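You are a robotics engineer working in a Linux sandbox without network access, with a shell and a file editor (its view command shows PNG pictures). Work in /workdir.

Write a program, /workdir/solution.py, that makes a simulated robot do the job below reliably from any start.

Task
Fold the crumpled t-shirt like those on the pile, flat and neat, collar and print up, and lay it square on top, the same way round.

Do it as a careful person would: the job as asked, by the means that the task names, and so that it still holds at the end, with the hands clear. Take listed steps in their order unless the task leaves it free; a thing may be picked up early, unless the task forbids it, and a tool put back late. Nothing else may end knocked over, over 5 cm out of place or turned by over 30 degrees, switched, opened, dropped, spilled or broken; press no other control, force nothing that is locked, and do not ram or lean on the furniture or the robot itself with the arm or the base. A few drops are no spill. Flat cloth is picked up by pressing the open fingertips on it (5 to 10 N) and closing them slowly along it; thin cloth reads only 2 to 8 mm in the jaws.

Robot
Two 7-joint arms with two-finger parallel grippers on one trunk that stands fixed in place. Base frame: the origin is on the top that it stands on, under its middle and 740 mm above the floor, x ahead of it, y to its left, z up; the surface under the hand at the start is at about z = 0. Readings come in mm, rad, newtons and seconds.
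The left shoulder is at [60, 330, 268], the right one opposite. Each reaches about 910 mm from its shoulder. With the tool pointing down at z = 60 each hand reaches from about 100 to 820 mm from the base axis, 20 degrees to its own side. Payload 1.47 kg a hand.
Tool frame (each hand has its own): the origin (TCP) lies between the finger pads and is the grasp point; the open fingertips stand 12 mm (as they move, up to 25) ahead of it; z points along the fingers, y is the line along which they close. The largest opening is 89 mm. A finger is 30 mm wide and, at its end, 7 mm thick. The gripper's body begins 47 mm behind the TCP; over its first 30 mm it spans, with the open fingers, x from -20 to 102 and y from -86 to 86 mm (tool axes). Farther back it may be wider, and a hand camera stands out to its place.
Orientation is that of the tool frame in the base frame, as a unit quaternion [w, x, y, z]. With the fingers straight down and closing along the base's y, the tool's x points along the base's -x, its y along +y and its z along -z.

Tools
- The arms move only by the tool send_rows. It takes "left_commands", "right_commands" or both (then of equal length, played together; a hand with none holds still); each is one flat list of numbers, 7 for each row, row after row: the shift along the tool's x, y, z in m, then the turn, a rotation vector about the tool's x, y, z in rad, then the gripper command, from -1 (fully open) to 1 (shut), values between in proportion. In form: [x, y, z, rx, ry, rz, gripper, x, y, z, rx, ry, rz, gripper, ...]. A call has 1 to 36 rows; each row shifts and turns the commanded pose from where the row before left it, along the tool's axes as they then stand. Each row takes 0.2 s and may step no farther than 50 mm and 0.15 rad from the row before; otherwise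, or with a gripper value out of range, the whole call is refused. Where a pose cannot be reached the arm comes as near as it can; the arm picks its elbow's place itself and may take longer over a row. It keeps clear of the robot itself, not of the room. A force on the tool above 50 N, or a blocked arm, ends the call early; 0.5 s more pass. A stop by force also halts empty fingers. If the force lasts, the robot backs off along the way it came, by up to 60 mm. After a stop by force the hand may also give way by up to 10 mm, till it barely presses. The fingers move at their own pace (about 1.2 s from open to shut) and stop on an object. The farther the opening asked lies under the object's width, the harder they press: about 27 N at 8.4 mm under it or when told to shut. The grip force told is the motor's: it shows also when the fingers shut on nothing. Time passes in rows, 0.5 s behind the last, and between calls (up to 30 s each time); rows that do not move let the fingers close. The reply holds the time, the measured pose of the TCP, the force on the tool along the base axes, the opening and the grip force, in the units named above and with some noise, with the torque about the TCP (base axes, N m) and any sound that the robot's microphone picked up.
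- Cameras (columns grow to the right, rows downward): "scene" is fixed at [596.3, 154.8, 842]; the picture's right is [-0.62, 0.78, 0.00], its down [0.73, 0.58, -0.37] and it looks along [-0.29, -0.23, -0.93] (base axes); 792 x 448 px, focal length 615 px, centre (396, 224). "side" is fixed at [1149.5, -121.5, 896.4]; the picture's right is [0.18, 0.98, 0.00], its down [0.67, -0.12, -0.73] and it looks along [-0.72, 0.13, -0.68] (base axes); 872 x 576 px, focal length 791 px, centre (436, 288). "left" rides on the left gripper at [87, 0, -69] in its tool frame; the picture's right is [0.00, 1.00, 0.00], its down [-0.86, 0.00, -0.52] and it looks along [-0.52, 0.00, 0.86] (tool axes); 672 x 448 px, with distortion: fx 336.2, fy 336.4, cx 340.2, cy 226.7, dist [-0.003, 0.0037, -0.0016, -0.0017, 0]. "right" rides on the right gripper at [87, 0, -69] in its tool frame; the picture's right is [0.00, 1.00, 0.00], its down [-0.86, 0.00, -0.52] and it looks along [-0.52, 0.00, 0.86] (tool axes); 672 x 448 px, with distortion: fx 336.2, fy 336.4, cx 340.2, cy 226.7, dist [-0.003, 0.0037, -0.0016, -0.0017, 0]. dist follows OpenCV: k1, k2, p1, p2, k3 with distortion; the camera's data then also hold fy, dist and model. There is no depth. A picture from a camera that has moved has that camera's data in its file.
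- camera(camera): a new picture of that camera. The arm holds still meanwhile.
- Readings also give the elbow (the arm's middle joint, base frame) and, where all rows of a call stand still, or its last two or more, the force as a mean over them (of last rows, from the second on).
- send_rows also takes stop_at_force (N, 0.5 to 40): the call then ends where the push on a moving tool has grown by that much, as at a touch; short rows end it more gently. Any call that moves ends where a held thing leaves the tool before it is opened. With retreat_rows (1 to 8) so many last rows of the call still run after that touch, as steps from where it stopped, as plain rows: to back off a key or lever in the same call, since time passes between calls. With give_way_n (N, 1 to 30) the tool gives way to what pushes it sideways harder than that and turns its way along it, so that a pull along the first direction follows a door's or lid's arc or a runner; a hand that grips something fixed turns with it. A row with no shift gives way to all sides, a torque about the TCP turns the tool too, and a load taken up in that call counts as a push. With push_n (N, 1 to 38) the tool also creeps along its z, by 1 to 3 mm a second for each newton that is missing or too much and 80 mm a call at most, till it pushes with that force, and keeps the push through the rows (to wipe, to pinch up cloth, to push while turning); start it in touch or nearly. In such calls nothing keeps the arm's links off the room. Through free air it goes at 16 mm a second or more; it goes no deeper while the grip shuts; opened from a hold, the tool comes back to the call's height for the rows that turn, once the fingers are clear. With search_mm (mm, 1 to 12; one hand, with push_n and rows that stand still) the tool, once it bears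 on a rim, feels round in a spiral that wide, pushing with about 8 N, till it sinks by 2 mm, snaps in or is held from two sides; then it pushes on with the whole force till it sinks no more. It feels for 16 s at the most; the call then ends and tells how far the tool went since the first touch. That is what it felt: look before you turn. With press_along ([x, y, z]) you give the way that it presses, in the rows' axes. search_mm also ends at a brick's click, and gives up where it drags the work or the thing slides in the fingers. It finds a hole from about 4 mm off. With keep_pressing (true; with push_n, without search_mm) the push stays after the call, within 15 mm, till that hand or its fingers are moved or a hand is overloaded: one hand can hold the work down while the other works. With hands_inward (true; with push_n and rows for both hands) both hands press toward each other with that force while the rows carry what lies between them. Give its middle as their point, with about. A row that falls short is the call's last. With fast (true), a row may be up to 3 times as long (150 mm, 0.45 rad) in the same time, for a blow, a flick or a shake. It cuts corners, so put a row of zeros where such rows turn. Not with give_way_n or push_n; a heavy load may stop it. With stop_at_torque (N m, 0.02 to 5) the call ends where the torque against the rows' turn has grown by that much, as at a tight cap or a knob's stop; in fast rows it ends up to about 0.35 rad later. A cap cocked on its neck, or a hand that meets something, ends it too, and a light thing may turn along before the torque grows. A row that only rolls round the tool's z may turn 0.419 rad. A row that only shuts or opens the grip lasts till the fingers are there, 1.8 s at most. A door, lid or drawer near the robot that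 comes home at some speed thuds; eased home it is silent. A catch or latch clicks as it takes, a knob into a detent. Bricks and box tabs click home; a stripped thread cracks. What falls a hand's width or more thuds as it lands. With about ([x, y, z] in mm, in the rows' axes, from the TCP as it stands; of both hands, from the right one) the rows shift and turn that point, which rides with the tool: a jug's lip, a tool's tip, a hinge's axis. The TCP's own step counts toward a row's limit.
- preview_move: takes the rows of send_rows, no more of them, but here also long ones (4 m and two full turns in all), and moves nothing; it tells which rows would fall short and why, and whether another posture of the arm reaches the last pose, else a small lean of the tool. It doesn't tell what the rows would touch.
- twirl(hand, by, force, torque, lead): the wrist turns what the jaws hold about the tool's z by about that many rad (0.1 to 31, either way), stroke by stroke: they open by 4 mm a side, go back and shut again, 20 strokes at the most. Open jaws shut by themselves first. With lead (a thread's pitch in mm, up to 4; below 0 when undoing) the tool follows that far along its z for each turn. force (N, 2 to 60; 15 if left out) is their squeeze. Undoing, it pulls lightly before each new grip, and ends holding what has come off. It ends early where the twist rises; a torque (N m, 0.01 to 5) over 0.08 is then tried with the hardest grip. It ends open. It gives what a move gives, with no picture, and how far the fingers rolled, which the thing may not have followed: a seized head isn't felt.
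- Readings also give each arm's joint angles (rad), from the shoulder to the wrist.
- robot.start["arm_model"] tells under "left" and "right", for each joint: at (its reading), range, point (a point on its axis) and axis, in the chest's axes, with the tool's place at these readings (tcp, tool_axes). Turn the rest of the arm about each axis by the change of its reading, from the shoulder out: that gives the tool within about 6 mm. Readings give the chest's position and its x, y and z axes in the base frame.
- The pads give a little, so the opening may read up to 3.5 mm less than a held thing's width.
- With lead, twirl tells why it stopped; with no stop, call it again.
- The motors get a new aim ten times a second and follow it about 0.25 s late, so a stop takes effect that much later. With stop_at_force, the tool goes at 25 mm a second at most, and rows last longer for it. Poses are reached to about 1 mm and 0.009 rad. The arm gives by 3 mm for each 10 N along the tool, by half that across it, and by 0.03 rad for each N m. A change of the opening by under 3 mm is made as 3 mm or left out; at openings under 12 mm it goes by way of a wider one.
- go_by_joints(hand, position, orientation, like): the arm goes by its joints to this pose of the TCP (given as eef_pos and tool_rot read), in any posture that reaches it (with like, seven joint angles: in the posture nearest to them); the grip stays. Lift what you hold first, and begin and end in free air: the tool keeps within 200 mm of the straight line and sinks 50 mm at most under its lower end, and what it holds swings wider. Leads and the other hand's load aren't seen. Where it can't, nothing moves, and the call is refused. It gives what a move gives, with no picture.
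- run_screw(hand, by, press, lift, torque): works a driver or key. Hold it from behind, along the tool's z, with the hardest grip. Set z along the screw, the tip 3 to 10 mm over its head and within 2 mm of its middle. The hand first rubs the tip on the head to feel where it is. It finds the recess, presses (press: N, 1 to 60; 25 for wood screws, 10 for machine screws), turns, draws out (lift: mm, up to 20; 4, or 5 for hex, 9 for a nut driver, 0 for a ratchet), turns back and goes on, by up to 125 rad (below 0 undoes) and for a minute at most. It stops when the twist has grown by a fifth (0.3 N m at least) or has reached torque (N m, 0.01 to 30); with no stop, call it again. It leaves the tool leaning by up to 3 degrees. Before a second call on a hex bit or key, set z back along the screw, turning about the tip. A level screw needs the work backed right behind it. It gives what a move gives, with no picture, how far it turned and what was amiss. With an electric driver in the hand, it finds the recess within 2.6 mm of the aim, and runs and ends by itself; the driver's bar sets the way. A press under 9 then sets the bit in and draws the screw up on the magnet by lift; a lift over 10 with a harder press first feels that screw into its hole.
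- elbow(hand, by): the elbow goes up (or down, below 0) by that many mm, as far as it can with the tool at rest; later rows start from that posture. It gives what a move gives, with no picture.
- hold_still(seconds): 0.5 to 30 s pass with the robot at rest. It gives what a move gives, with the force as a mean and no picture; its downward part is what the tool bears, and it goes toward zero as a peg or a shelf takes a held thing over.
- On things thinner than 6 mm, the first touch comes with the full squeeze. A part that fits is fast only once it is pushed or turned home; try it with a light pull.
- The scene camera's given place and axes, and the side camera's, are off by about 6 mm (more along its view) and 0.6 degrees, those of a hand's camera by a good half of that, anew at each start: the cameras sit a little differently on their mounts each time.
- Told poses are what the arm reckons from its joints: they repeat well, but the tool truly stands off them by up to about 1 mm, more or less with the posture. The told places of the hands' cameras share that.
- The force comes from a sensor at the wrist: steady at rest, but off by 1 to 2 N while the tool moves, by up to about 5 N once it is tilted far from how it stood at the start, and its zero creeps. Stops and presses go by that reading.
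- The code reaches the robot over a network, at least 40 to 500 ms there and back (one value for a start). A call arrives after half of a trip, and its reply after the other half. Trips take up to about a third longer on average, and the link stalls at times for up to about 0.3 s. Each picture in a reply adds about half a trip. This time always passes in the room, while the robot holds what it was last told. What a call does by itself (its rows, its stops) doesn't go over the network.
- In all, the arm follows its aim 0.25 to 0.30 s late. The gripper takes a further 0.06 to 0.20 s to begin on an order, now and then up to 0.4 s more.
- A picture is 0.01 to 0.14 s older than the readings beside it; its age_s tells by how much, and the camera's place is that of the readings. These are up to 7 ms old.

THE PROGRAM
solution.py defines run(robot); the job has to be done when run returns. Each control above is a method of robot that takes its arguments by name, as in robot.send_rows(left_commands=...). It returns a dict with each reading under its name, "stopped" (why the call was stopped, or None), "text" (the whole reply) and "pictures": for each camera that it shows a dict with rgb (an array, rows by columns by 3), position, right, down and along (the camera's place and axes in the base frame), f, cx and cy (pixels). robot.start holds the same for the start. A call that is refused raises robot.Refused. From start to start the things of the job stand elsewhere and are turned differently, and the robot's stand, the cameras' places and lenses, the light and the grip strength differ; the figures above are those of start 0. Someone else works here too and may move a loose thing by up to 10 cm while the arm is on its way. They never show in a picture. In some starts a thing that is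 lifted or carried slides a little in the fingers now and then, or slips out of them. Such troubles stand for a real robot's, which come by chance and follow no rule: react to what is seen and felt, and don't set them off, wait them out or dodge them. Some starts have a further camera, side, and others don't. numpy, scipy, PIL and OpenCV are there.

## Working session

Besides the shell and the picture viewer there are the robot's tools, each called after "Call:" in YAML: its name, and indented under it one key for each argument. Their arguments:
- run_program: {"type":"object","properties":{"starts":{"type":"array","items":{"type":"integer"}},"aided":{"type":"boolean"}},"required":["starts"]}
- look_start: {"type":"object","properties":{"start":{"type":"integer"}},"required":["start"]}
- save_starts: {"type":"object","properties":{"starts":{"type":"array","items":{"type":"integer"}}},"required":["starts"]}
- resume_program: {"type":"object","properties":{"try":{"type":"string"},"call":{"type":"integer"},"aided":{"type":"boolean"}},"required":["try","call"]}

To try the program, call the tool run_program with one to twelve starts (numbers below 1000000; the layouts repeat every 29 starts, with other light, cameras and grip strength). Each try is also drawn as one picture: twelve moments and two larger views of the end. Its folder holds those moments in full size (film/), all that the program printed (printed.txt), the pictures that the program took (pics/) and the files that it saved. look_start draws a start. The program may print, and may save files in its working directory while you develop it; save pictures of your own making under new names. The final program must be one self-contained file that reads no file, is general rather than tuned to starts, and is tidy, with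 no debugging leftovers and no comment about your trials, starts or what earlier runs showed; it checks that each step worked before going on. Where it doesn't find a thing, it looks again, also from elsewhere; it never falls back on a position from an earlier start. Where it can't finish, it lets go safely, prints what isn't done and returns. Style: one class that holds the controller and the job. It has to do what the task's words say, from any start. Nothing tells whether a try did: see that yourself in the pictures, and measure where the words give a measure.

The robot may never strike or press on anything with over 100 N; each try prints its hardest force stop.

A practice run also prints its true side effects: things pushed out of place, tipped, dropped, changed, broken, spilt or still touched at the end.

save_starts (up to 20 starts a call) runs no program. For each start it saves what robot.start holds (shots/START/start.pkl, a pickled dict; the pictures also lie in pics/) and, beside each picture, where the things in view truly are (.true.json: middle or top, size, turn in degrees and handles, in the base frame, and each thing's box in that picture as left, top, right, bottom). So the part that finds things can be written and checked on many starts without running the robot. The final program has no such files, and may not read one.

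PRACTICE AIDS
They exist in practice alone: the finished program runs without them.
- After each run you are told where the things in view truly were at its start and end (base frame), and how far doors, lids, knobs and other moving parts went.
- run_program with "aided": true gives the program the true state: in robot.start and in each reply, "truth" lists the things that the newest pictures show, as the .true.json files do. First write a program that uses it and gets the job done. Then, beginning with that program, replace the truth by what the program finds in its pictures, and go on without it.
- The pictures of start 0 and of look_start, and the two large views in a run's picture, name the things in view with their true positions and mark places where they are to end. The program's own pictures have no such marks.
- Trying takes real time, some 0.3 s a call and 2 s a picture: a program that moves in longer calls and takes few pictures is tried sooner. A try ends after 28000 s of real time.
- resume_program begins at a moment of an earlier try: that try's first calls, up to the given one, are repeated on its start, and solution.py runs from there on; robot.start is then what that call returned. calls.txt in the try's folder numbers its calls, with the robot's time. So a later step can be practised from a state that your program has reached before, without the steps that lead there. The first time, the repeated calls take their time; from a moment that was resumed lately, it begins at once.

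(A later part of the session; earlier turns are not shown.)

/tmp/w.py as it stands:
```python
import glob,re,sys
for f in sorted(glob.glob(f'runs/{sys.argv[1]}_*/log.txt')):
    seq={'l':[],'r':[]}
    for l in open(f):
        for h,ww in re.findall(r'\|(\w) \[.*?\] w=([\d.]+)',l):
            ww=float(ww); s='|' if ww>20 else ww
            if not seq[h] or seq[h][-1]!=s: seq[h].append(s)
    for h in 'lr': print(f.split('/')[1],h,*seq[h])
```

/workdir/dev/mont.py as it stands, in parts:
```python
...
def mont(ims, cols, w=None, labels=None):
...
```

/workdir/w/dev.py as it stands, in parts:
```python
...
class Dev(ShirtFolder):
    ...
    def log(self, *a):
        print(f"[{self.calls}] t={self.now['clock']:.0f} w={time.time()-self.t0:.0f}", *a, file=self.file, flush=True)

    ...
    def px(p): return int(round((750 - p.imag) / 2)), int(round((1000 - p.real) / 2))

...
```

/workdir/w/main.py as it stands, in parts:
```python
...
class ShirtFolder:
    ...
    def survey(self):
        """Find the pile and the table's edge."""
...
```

View /tmp/a.png

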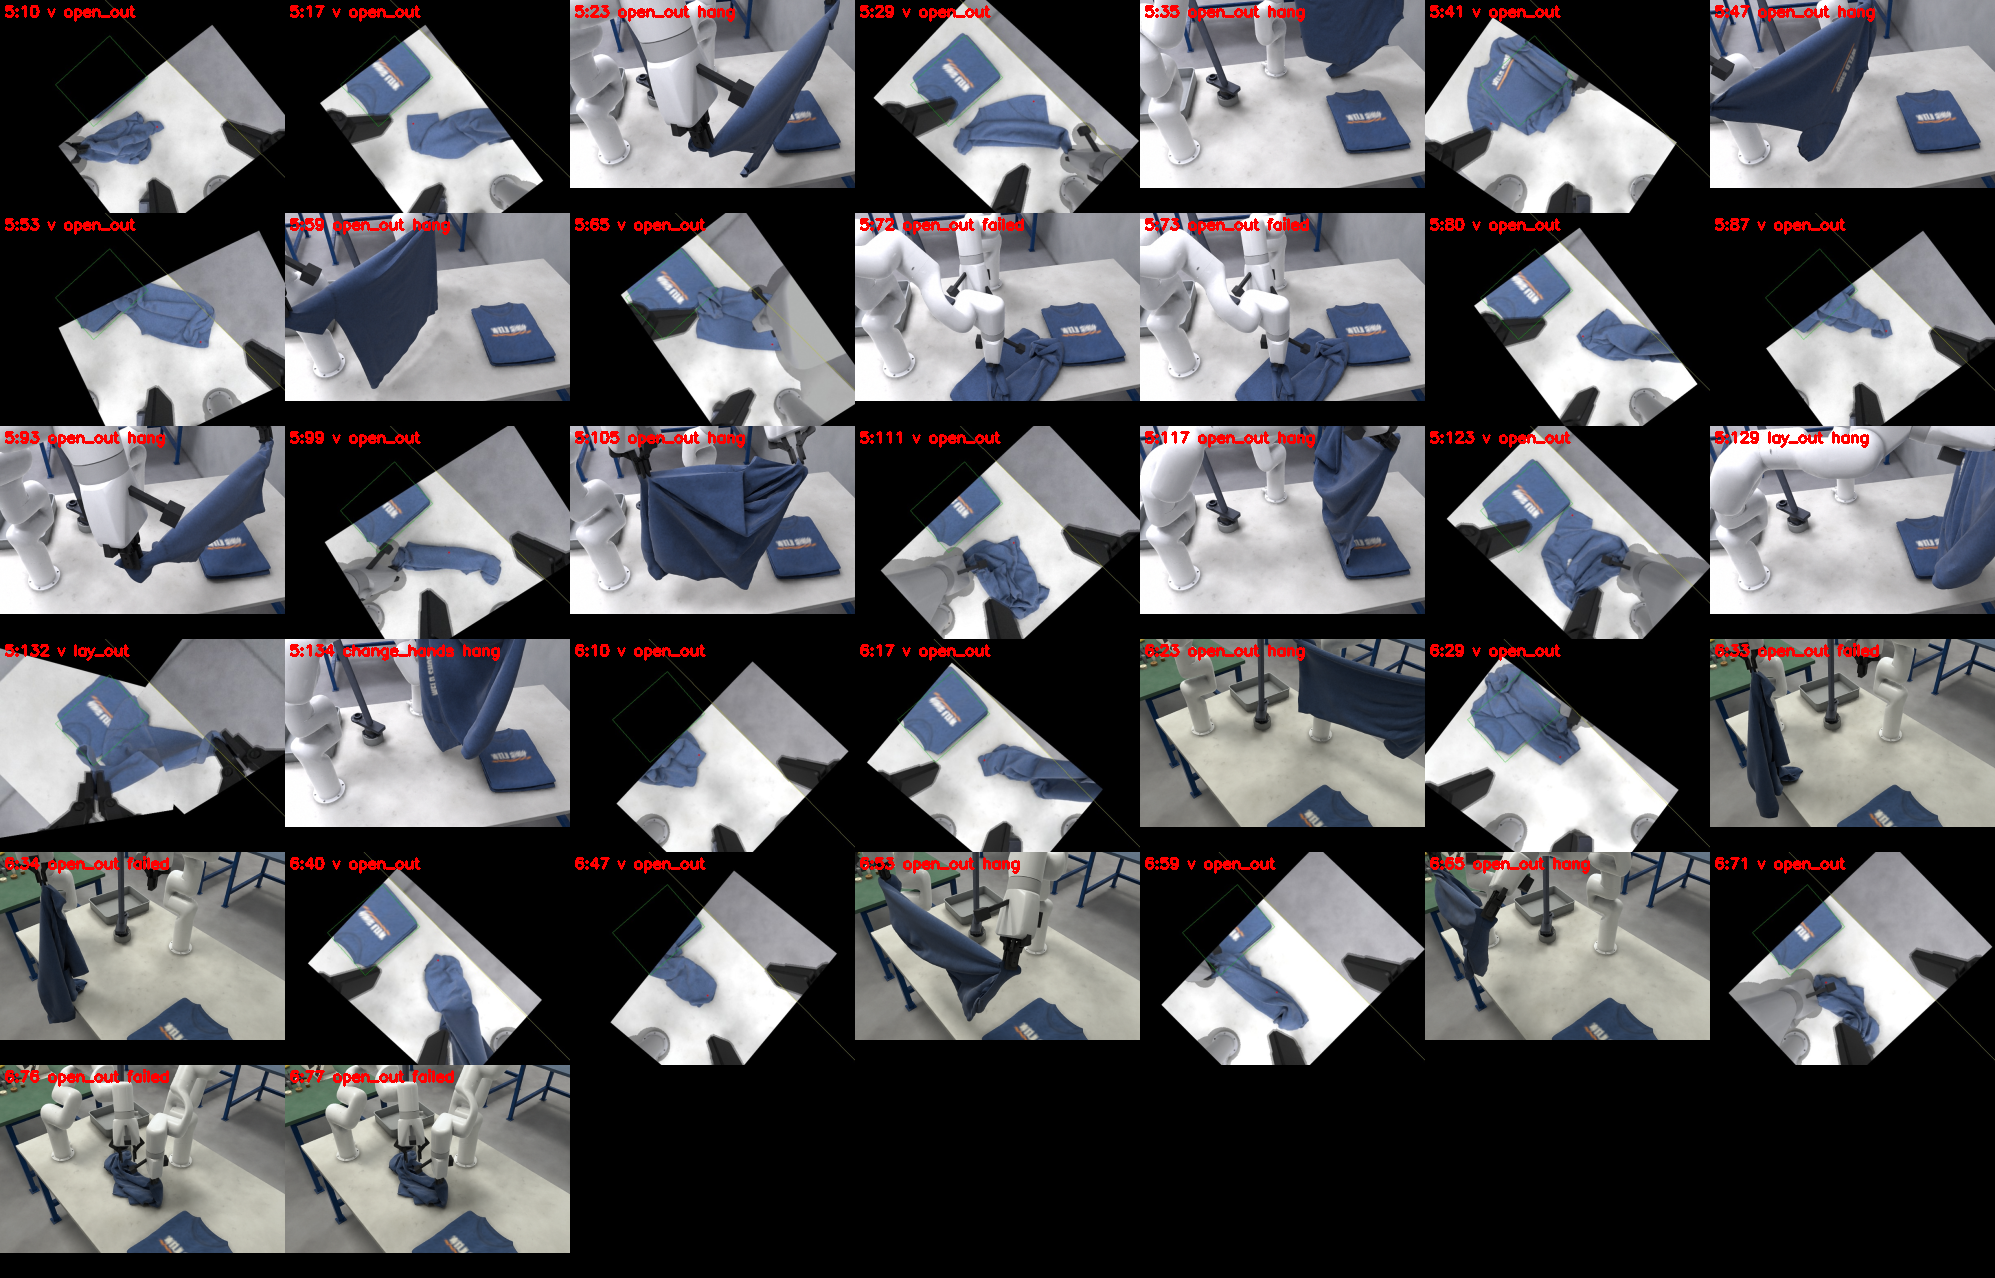

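View /tmp/b.png

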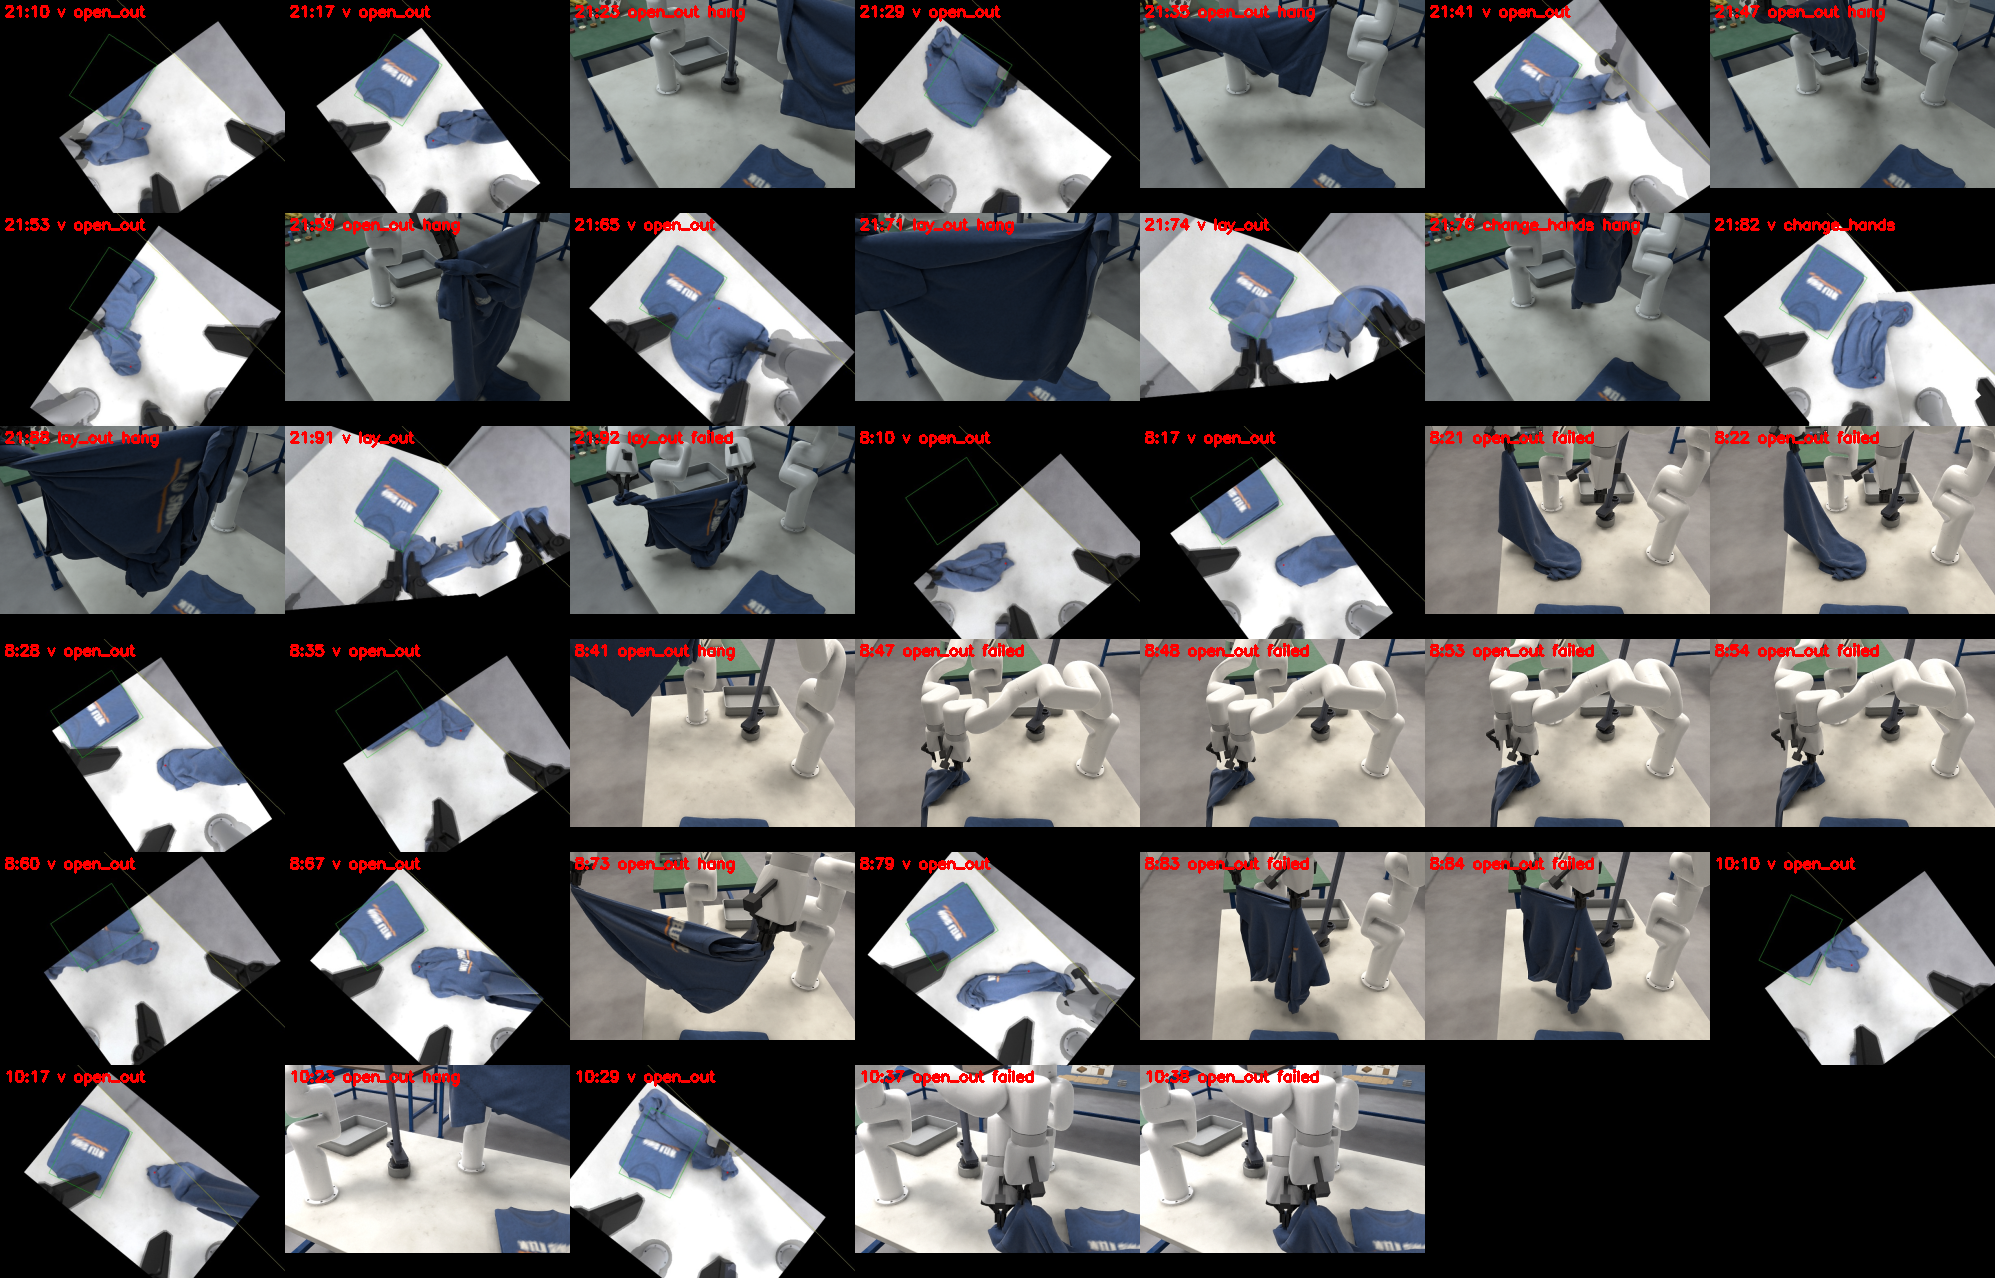

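```bash
cd /workdir; which gcc cc g++ clang tcc rustc go; python3 -c "import numba" 2>&1 | tail -1; python3 - <<'E'
import cv2,glob,json,re,numpy as np,sys
sys.path.insert(0,'dev'); from mont import mont
ims=[];labs=[]
for n in (0,13,23,2,14,21,5,6,8,10,19,17):
    d=f'runs/015_start{n}'; im=cv2.imread(sorted(glob.glob(d+'/v*survey.jpg'))[0])
    l=[l for l in open(d+'/log.txt') if ' truth ' in l][0]
    c=json.loads(l[l.index('[['):l.index(']]')+2])+[json.loads(l[l.index(']]')+3:l.index('{')])]
    m=eval(l[l.index('{'):])['centre']; px=lambda p:(int((750-p[1])/2),int((1000-p[0])/2))
    u,v=px(m); im=cv2.resize(cv2.copyMakeBorder(im,100,100,100,100,0)[v:v+200,u:u+200],(480,480),interpolation=cv2.INTER_CUBIC)
    for p,t in zip(c,('H0','H1','S2','S3','N')):
        a,b=px(p); q=(int((a-u+100)*2.4),int((b-v+100)*2.4)); cv2.circle(im,q,3,(0,0,255),-1); cv2.putText(im,t,q,0,.45,(0,255,255))
    ims.append(im); labs.append(str(n))
cv2.imwrite('/tmp/a.png',mont(ims,4,480,labs))
E
grep -E "^\[3[0-3]\]" runs/015_start13/log.txt | cut -c1-420; echo; grep -E "^\[6[0-6]\]" runs/015_start2/log.txt | grep -v truth | cut -c1-300; python3 /tmp/w.py 015
```

```text
ModuleNotFoundError: No module named 'numba'
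[30] t=82 w=1466      send  |l [329, 204, 201, -3, 0, 0] w=59.5 F=[-0.2, 0.0, 0.2] q=[0.2, -0.6, 0.2, 2.6, 0.1, 1.2, 0.3] |r [411, -185, 111, 27, 0, 0] w=4.0 F=[0.4, -0.1, 0.2] q=[0.4, -0.2, -0.1, 2.5, -0.0, 0.8, -0.1]
[31] t=84 w=1503      send  |l [461, 97, 435, -30, 27, -15] w=88.4 F=[-0.6, 0.2, 0.0] q=[0.3, -0.5, 0.2, 2.0, 0.1, 1.0, -0.1] |r [412, -185, 111, 27, 0, 0] w=4.0 F=[0.4, -0.1, 0.0] q=[0.4, -0.2, -0.1, 2.5, -0.0, 0.8, -0.1]
[32] t=84 w=1509    truth [[345, 199, 37], [461, 124, 2], [387, -211, 106], [435, -13, 1]] [416, -159, 81] {'centre': [404.0, -9.0, 32.0], 'corners': [[271.0, 268.0, 11.0], [387.0, -211.0, 106.0], [481.0, -220.0, 32.0], [382.0, 229.0, 4.0]], 'top_z': 125.0, 'lies_open': 0.2}
[32] t=84 w=1509    CORNER [(484, -139), -168.8]
[32] t=84 w=1509    CORNER [(477, -186), 147.4]
[32] t=84 w=1509    CORNER [(326, 208), -122.5]
[32] t=84 w=1509 PINCH {'l': (484, -139)} [-168.8] {}
[33] t=89 w=1595      send stopped in row 19 (left hand): the force on the tool passed its limit  |l [497, -124, 116, -161, -16, -9] w=42.0 F=[0.6, 1.5, 1.1] q=[0.4, 0.8, 0.4, 1.2, 0.0, 1.3, -2.1] |r [399, -202, 91, 21, -6, 0] w=4.0 F=[-1.2, -2.2, 0.0] q=[0.4, -0.1, -0.1, 2.5, 0.0, 0.9, -0.1]
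[33] t=89 w=1595 FAILED a move was stopped: stopped in row 19 (left hand): the force on the tool passed its limit at 50 N (the readings are from after the stop); the commanded pose is now the measured one

[60] t=192 w=3098    CORNER [(179, 92), 10.0]
[60] t=192 w=3098    CORNER [(493, 170), -122.2]
[60] t=192 w=3098 PINCH {'l': (179, 92), 'r': (493, 170)} [{'l': 10.0, 'r': -122.2}] {}
[61] t=200 w=3112      send  |l [180, 90, 19, -170, -10, -2] w=42.0 F=[0.2, -0.2, -0.2] q=[1.2, -0.2, -0.1, 2.9, 0.3, 0.5, -2.2] |r [493, 170, 17, 58, 0, 0] w=41.6 F=[-0.1, -0.9, 0.5] q=[1.2, 0.9, -0.5, 1.3, 0.4, 1.0, -0.4]
[62] t=205 w=3216      send  |l [178, 89, 6, -170, -9, -2] w=6.4 F=[0.6, -0.3, 5.1] q=[1.2, -0.2, -0.1, 2.9, 0.3, 0.5, -2.2] |r [494, 172, 4, 57, 0, 0] w=4.8 F=[-0.3, -0.5, 6.6] q=[1.2, 1.0, -0.4, 1.3, 0.4, 1.0, -0.4]
[63] t=211 w=3318      send  |l [420, 159, 556, -26, 8, -5] w=5.2 F=[-2.2, -17.8, -2.5] q=[0.4, -0.1, 0.0, 1.1, 0.0, 2.0, -0.0] |r [420, -160, 557, 24, 9, 5] w=4.8 F=[2.2, 16.4, 0.0] q=[1.2, -0.1, -0.6, 1.1, -0.1, 1.9, 0.1]
[64] t=212 w=3342      send stopped in row 1 (left hand): the force on the tool changed by as much |l [418, 156, 556, -27, 8, -5] w=5.2 F=[-1.5, -12.3, -1.9] q=[0.4, -0.1, 0.0, 1.1, 0.0, 2.0, -0.0] |r [419, -158, 558, 24, 9, 5] w=4.8 F=[1.2, 10.9, -0.3] q=[1.3, -0.1, -0.7, 1.1, -0.1, 1.9, 0.1]
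[64] t=212 w=3342    STRETCH 313.7
[65] t=216 w=3405      send  |l [769, 210, 695, -41, 74, -12] w=5.2 F=[-1.8, -9.2, -1.2] q=[0.2, 0.2, -0.1, 1.1, 0.0, 0.5, -0.6] |r [698, -90, 690, 11, 62, 23] w=4.3 F=[3.4, 6.5, -2.2] q=[0.9, 0.2, -0.8, 1.1, 0.3, 0.8, 0.0]
[66] t=216 w=3412 SIDE lay_out hang
015_start0 l | 8.8 8.3 | 4.0 3.5 | 4.0 3.5 4.0 3.5 | 3.5 | 6.1 5.6 5.1 4.8 | 7.2 6.7 6.4 |
015_start0 r | 6.4 6.1 5.6 | 1.9 1.6 1.9 1.6 | 3.5 | 7.2 6.7 | 7.7 7.2 6.7 |
015_start10 l | 7.3 6.7 | 7.6 6.7 7.3 6.7 | 4.5
015_start10 r | 8.1 7.6 6.7 7.3 6.4 5.9 |
015_start13 l | 10.8 10.4 | 4.0 | 2.9 2.3 2.9 2.3 2.9 2.3 | 4.0 2.9 | 3.6 | 6.4 6.0 |
015_start13 r | 6.4 4.8 4.4 4.0 | 8.5 8.1 8.5 8.1 | 3.2 2.9 3.2 2.9 | 2.9 | 8.1 7.5 7.2 | 4.8 4.4 |
015_start14 l | 6.0 5.6 | 6.4 5.2 5.6 5.2 | 4.1 3.6 4.1 3.6 | 4.1 | 2.8 2.4 | 6.4 4.8 4.3 | 6.9 4.3 |
015_start14 r | 6.4 6.0 6.4 6.0 5.6 6.0 5.6 | 2.8 2.4 | 5.2 4.8 4.3 | 5.6 5.2 4.8 | 4.1 3.6 3.2 |
015_start17 l | 9.2 8.4 | 6.0 5.6 5.2 | 3.6 | 7.2 6.8 6.0 5.2 | 6.0 5.6 | 4.4 | 4.4 4.0 4.4 4.0 | 6.8 6.0 6.4 6.0
015_start17 r | 7.2 6.4 6.0 6.4 6.0 5.2 4.8 4.4 | 4.0 3.6 3.2 | 3.6 3.2 | 4.0 3.6 |
015_start19 l | 5.9 4.9 4.3 | 5.1 4.9 | 5.9 5.1 5.7 5.1 | 3.5 3.2 3.5 3.2 2.7 | 5.9 5.1 4.9
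015_start19 r | 4.9 4.3 4.1 | 1.9 1.6 | 5.9 5.7 5.9 5.7 |
015_start2 l | 6.4 5.2 4.8 | 6.0 5.6 | 4.8 4.3 | 3.2 1.5 | 6.4 5.2 |
015_start2 r | 4.1 3.6 4.1 3.6 4.1 3.6 | 4.3 4.1 4.3 4.1 3.2 | 4.8 4.3 |
015_start21 l | 7.1 6.8 | 5.1 4.8 | 2.7 | 4.4 4.1 4.4 3.7 4.1 3.7 2.0 | 4.4 4.1 | 6.8 6.5 6.8 6.5
015_start21 r | 6.5 4.8 4.4 4.8 4.4 | 6.1 5.1 4.8 4.4 4.1 3.7 | 7.5 6.5 6.1 |
015_start23 l | 8.5 7.9 | 4.0 3.6 4.0 3.6 | 4.0 3.6 3.2 | 5.9 5.2 | 3.6 | 5.2 4.3 | 4.9 4.3 |
015_start23 r | 4.3 4.0 4.3 4.0 4.3 4.0 | 2.3 2.9 2.3 | 3.2 2.9 | 7.2 6.8 6.5 | 8.5 7.2 6.8 |
015_start5 l | 7.6 6.8 | 4.0 3.6 4.0 3.6 | 4.0 3.6 | 4.0 | 6.0 5.6 5.2 5.6 5.2 5.6 5.2 4.4 4.0 | 4.0 4.4 4.0 3.6
015_start5 r | 5.2 4.4 4.0 4.4 4.0 | 4.0 | 7.2 6.8 7.2 6.8 | 3.2 2.8 | 3.2 2.8 3.2 2.8 3.2 2.8
015_start6 l | 6.9 5.9 | 4.0 3.3 2.6 | 5.3 0.0 | 5.0 4.3 5.0 4.3 4.0
015_start6 r | 4.0 3.6 | 5.9 5.0 | 5.0 4.0 4.3 3.6 4.0 3.6 |
015_start8 l | 6.5 6.1 5.0 5.8 | 2.9 0.7 | 4.3 4.0 3.6 3.2 | 4.0 | 4.3 3.2 2.9
015_start8 r | 6.5 5.0 4.7 4.3 | 3.2 | 2.9 2.5 2.9 2.5 2.9 |which: no gcc in (/usr/local/sbin:/usr/local/bin:/usr/sbin:/usr/bin:/sbin:/bin)
which: no cc in (/usr/local/sbin:/usr/local/bin:/usr/sbin:/usr/bin:/sbin:/bin)
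which: no g++ in (/usr/local/sbin:/usr/local/bin:/usr/sbin:/usr/bin:/sbin:/bin)
which: no clang in (/usr/local/sbin:/usr/local/bin:/usr/sbin:/usr/bin:/sbin:/bin)
which: no tcc in (/usr/local/sbin:/usr/local/bin:/usr/sbin:/usr/bin:/sbin:/bin)
which: no rustc in (/usr/local/sbin:/usr/local/bin:/usr/sbin:/usr/bin:/sbin:/bin)
which: no go in (/usr/local/sbin:/usr/local/bin:/usr/sbin:/usr/bin:/sbin:/bin)
```

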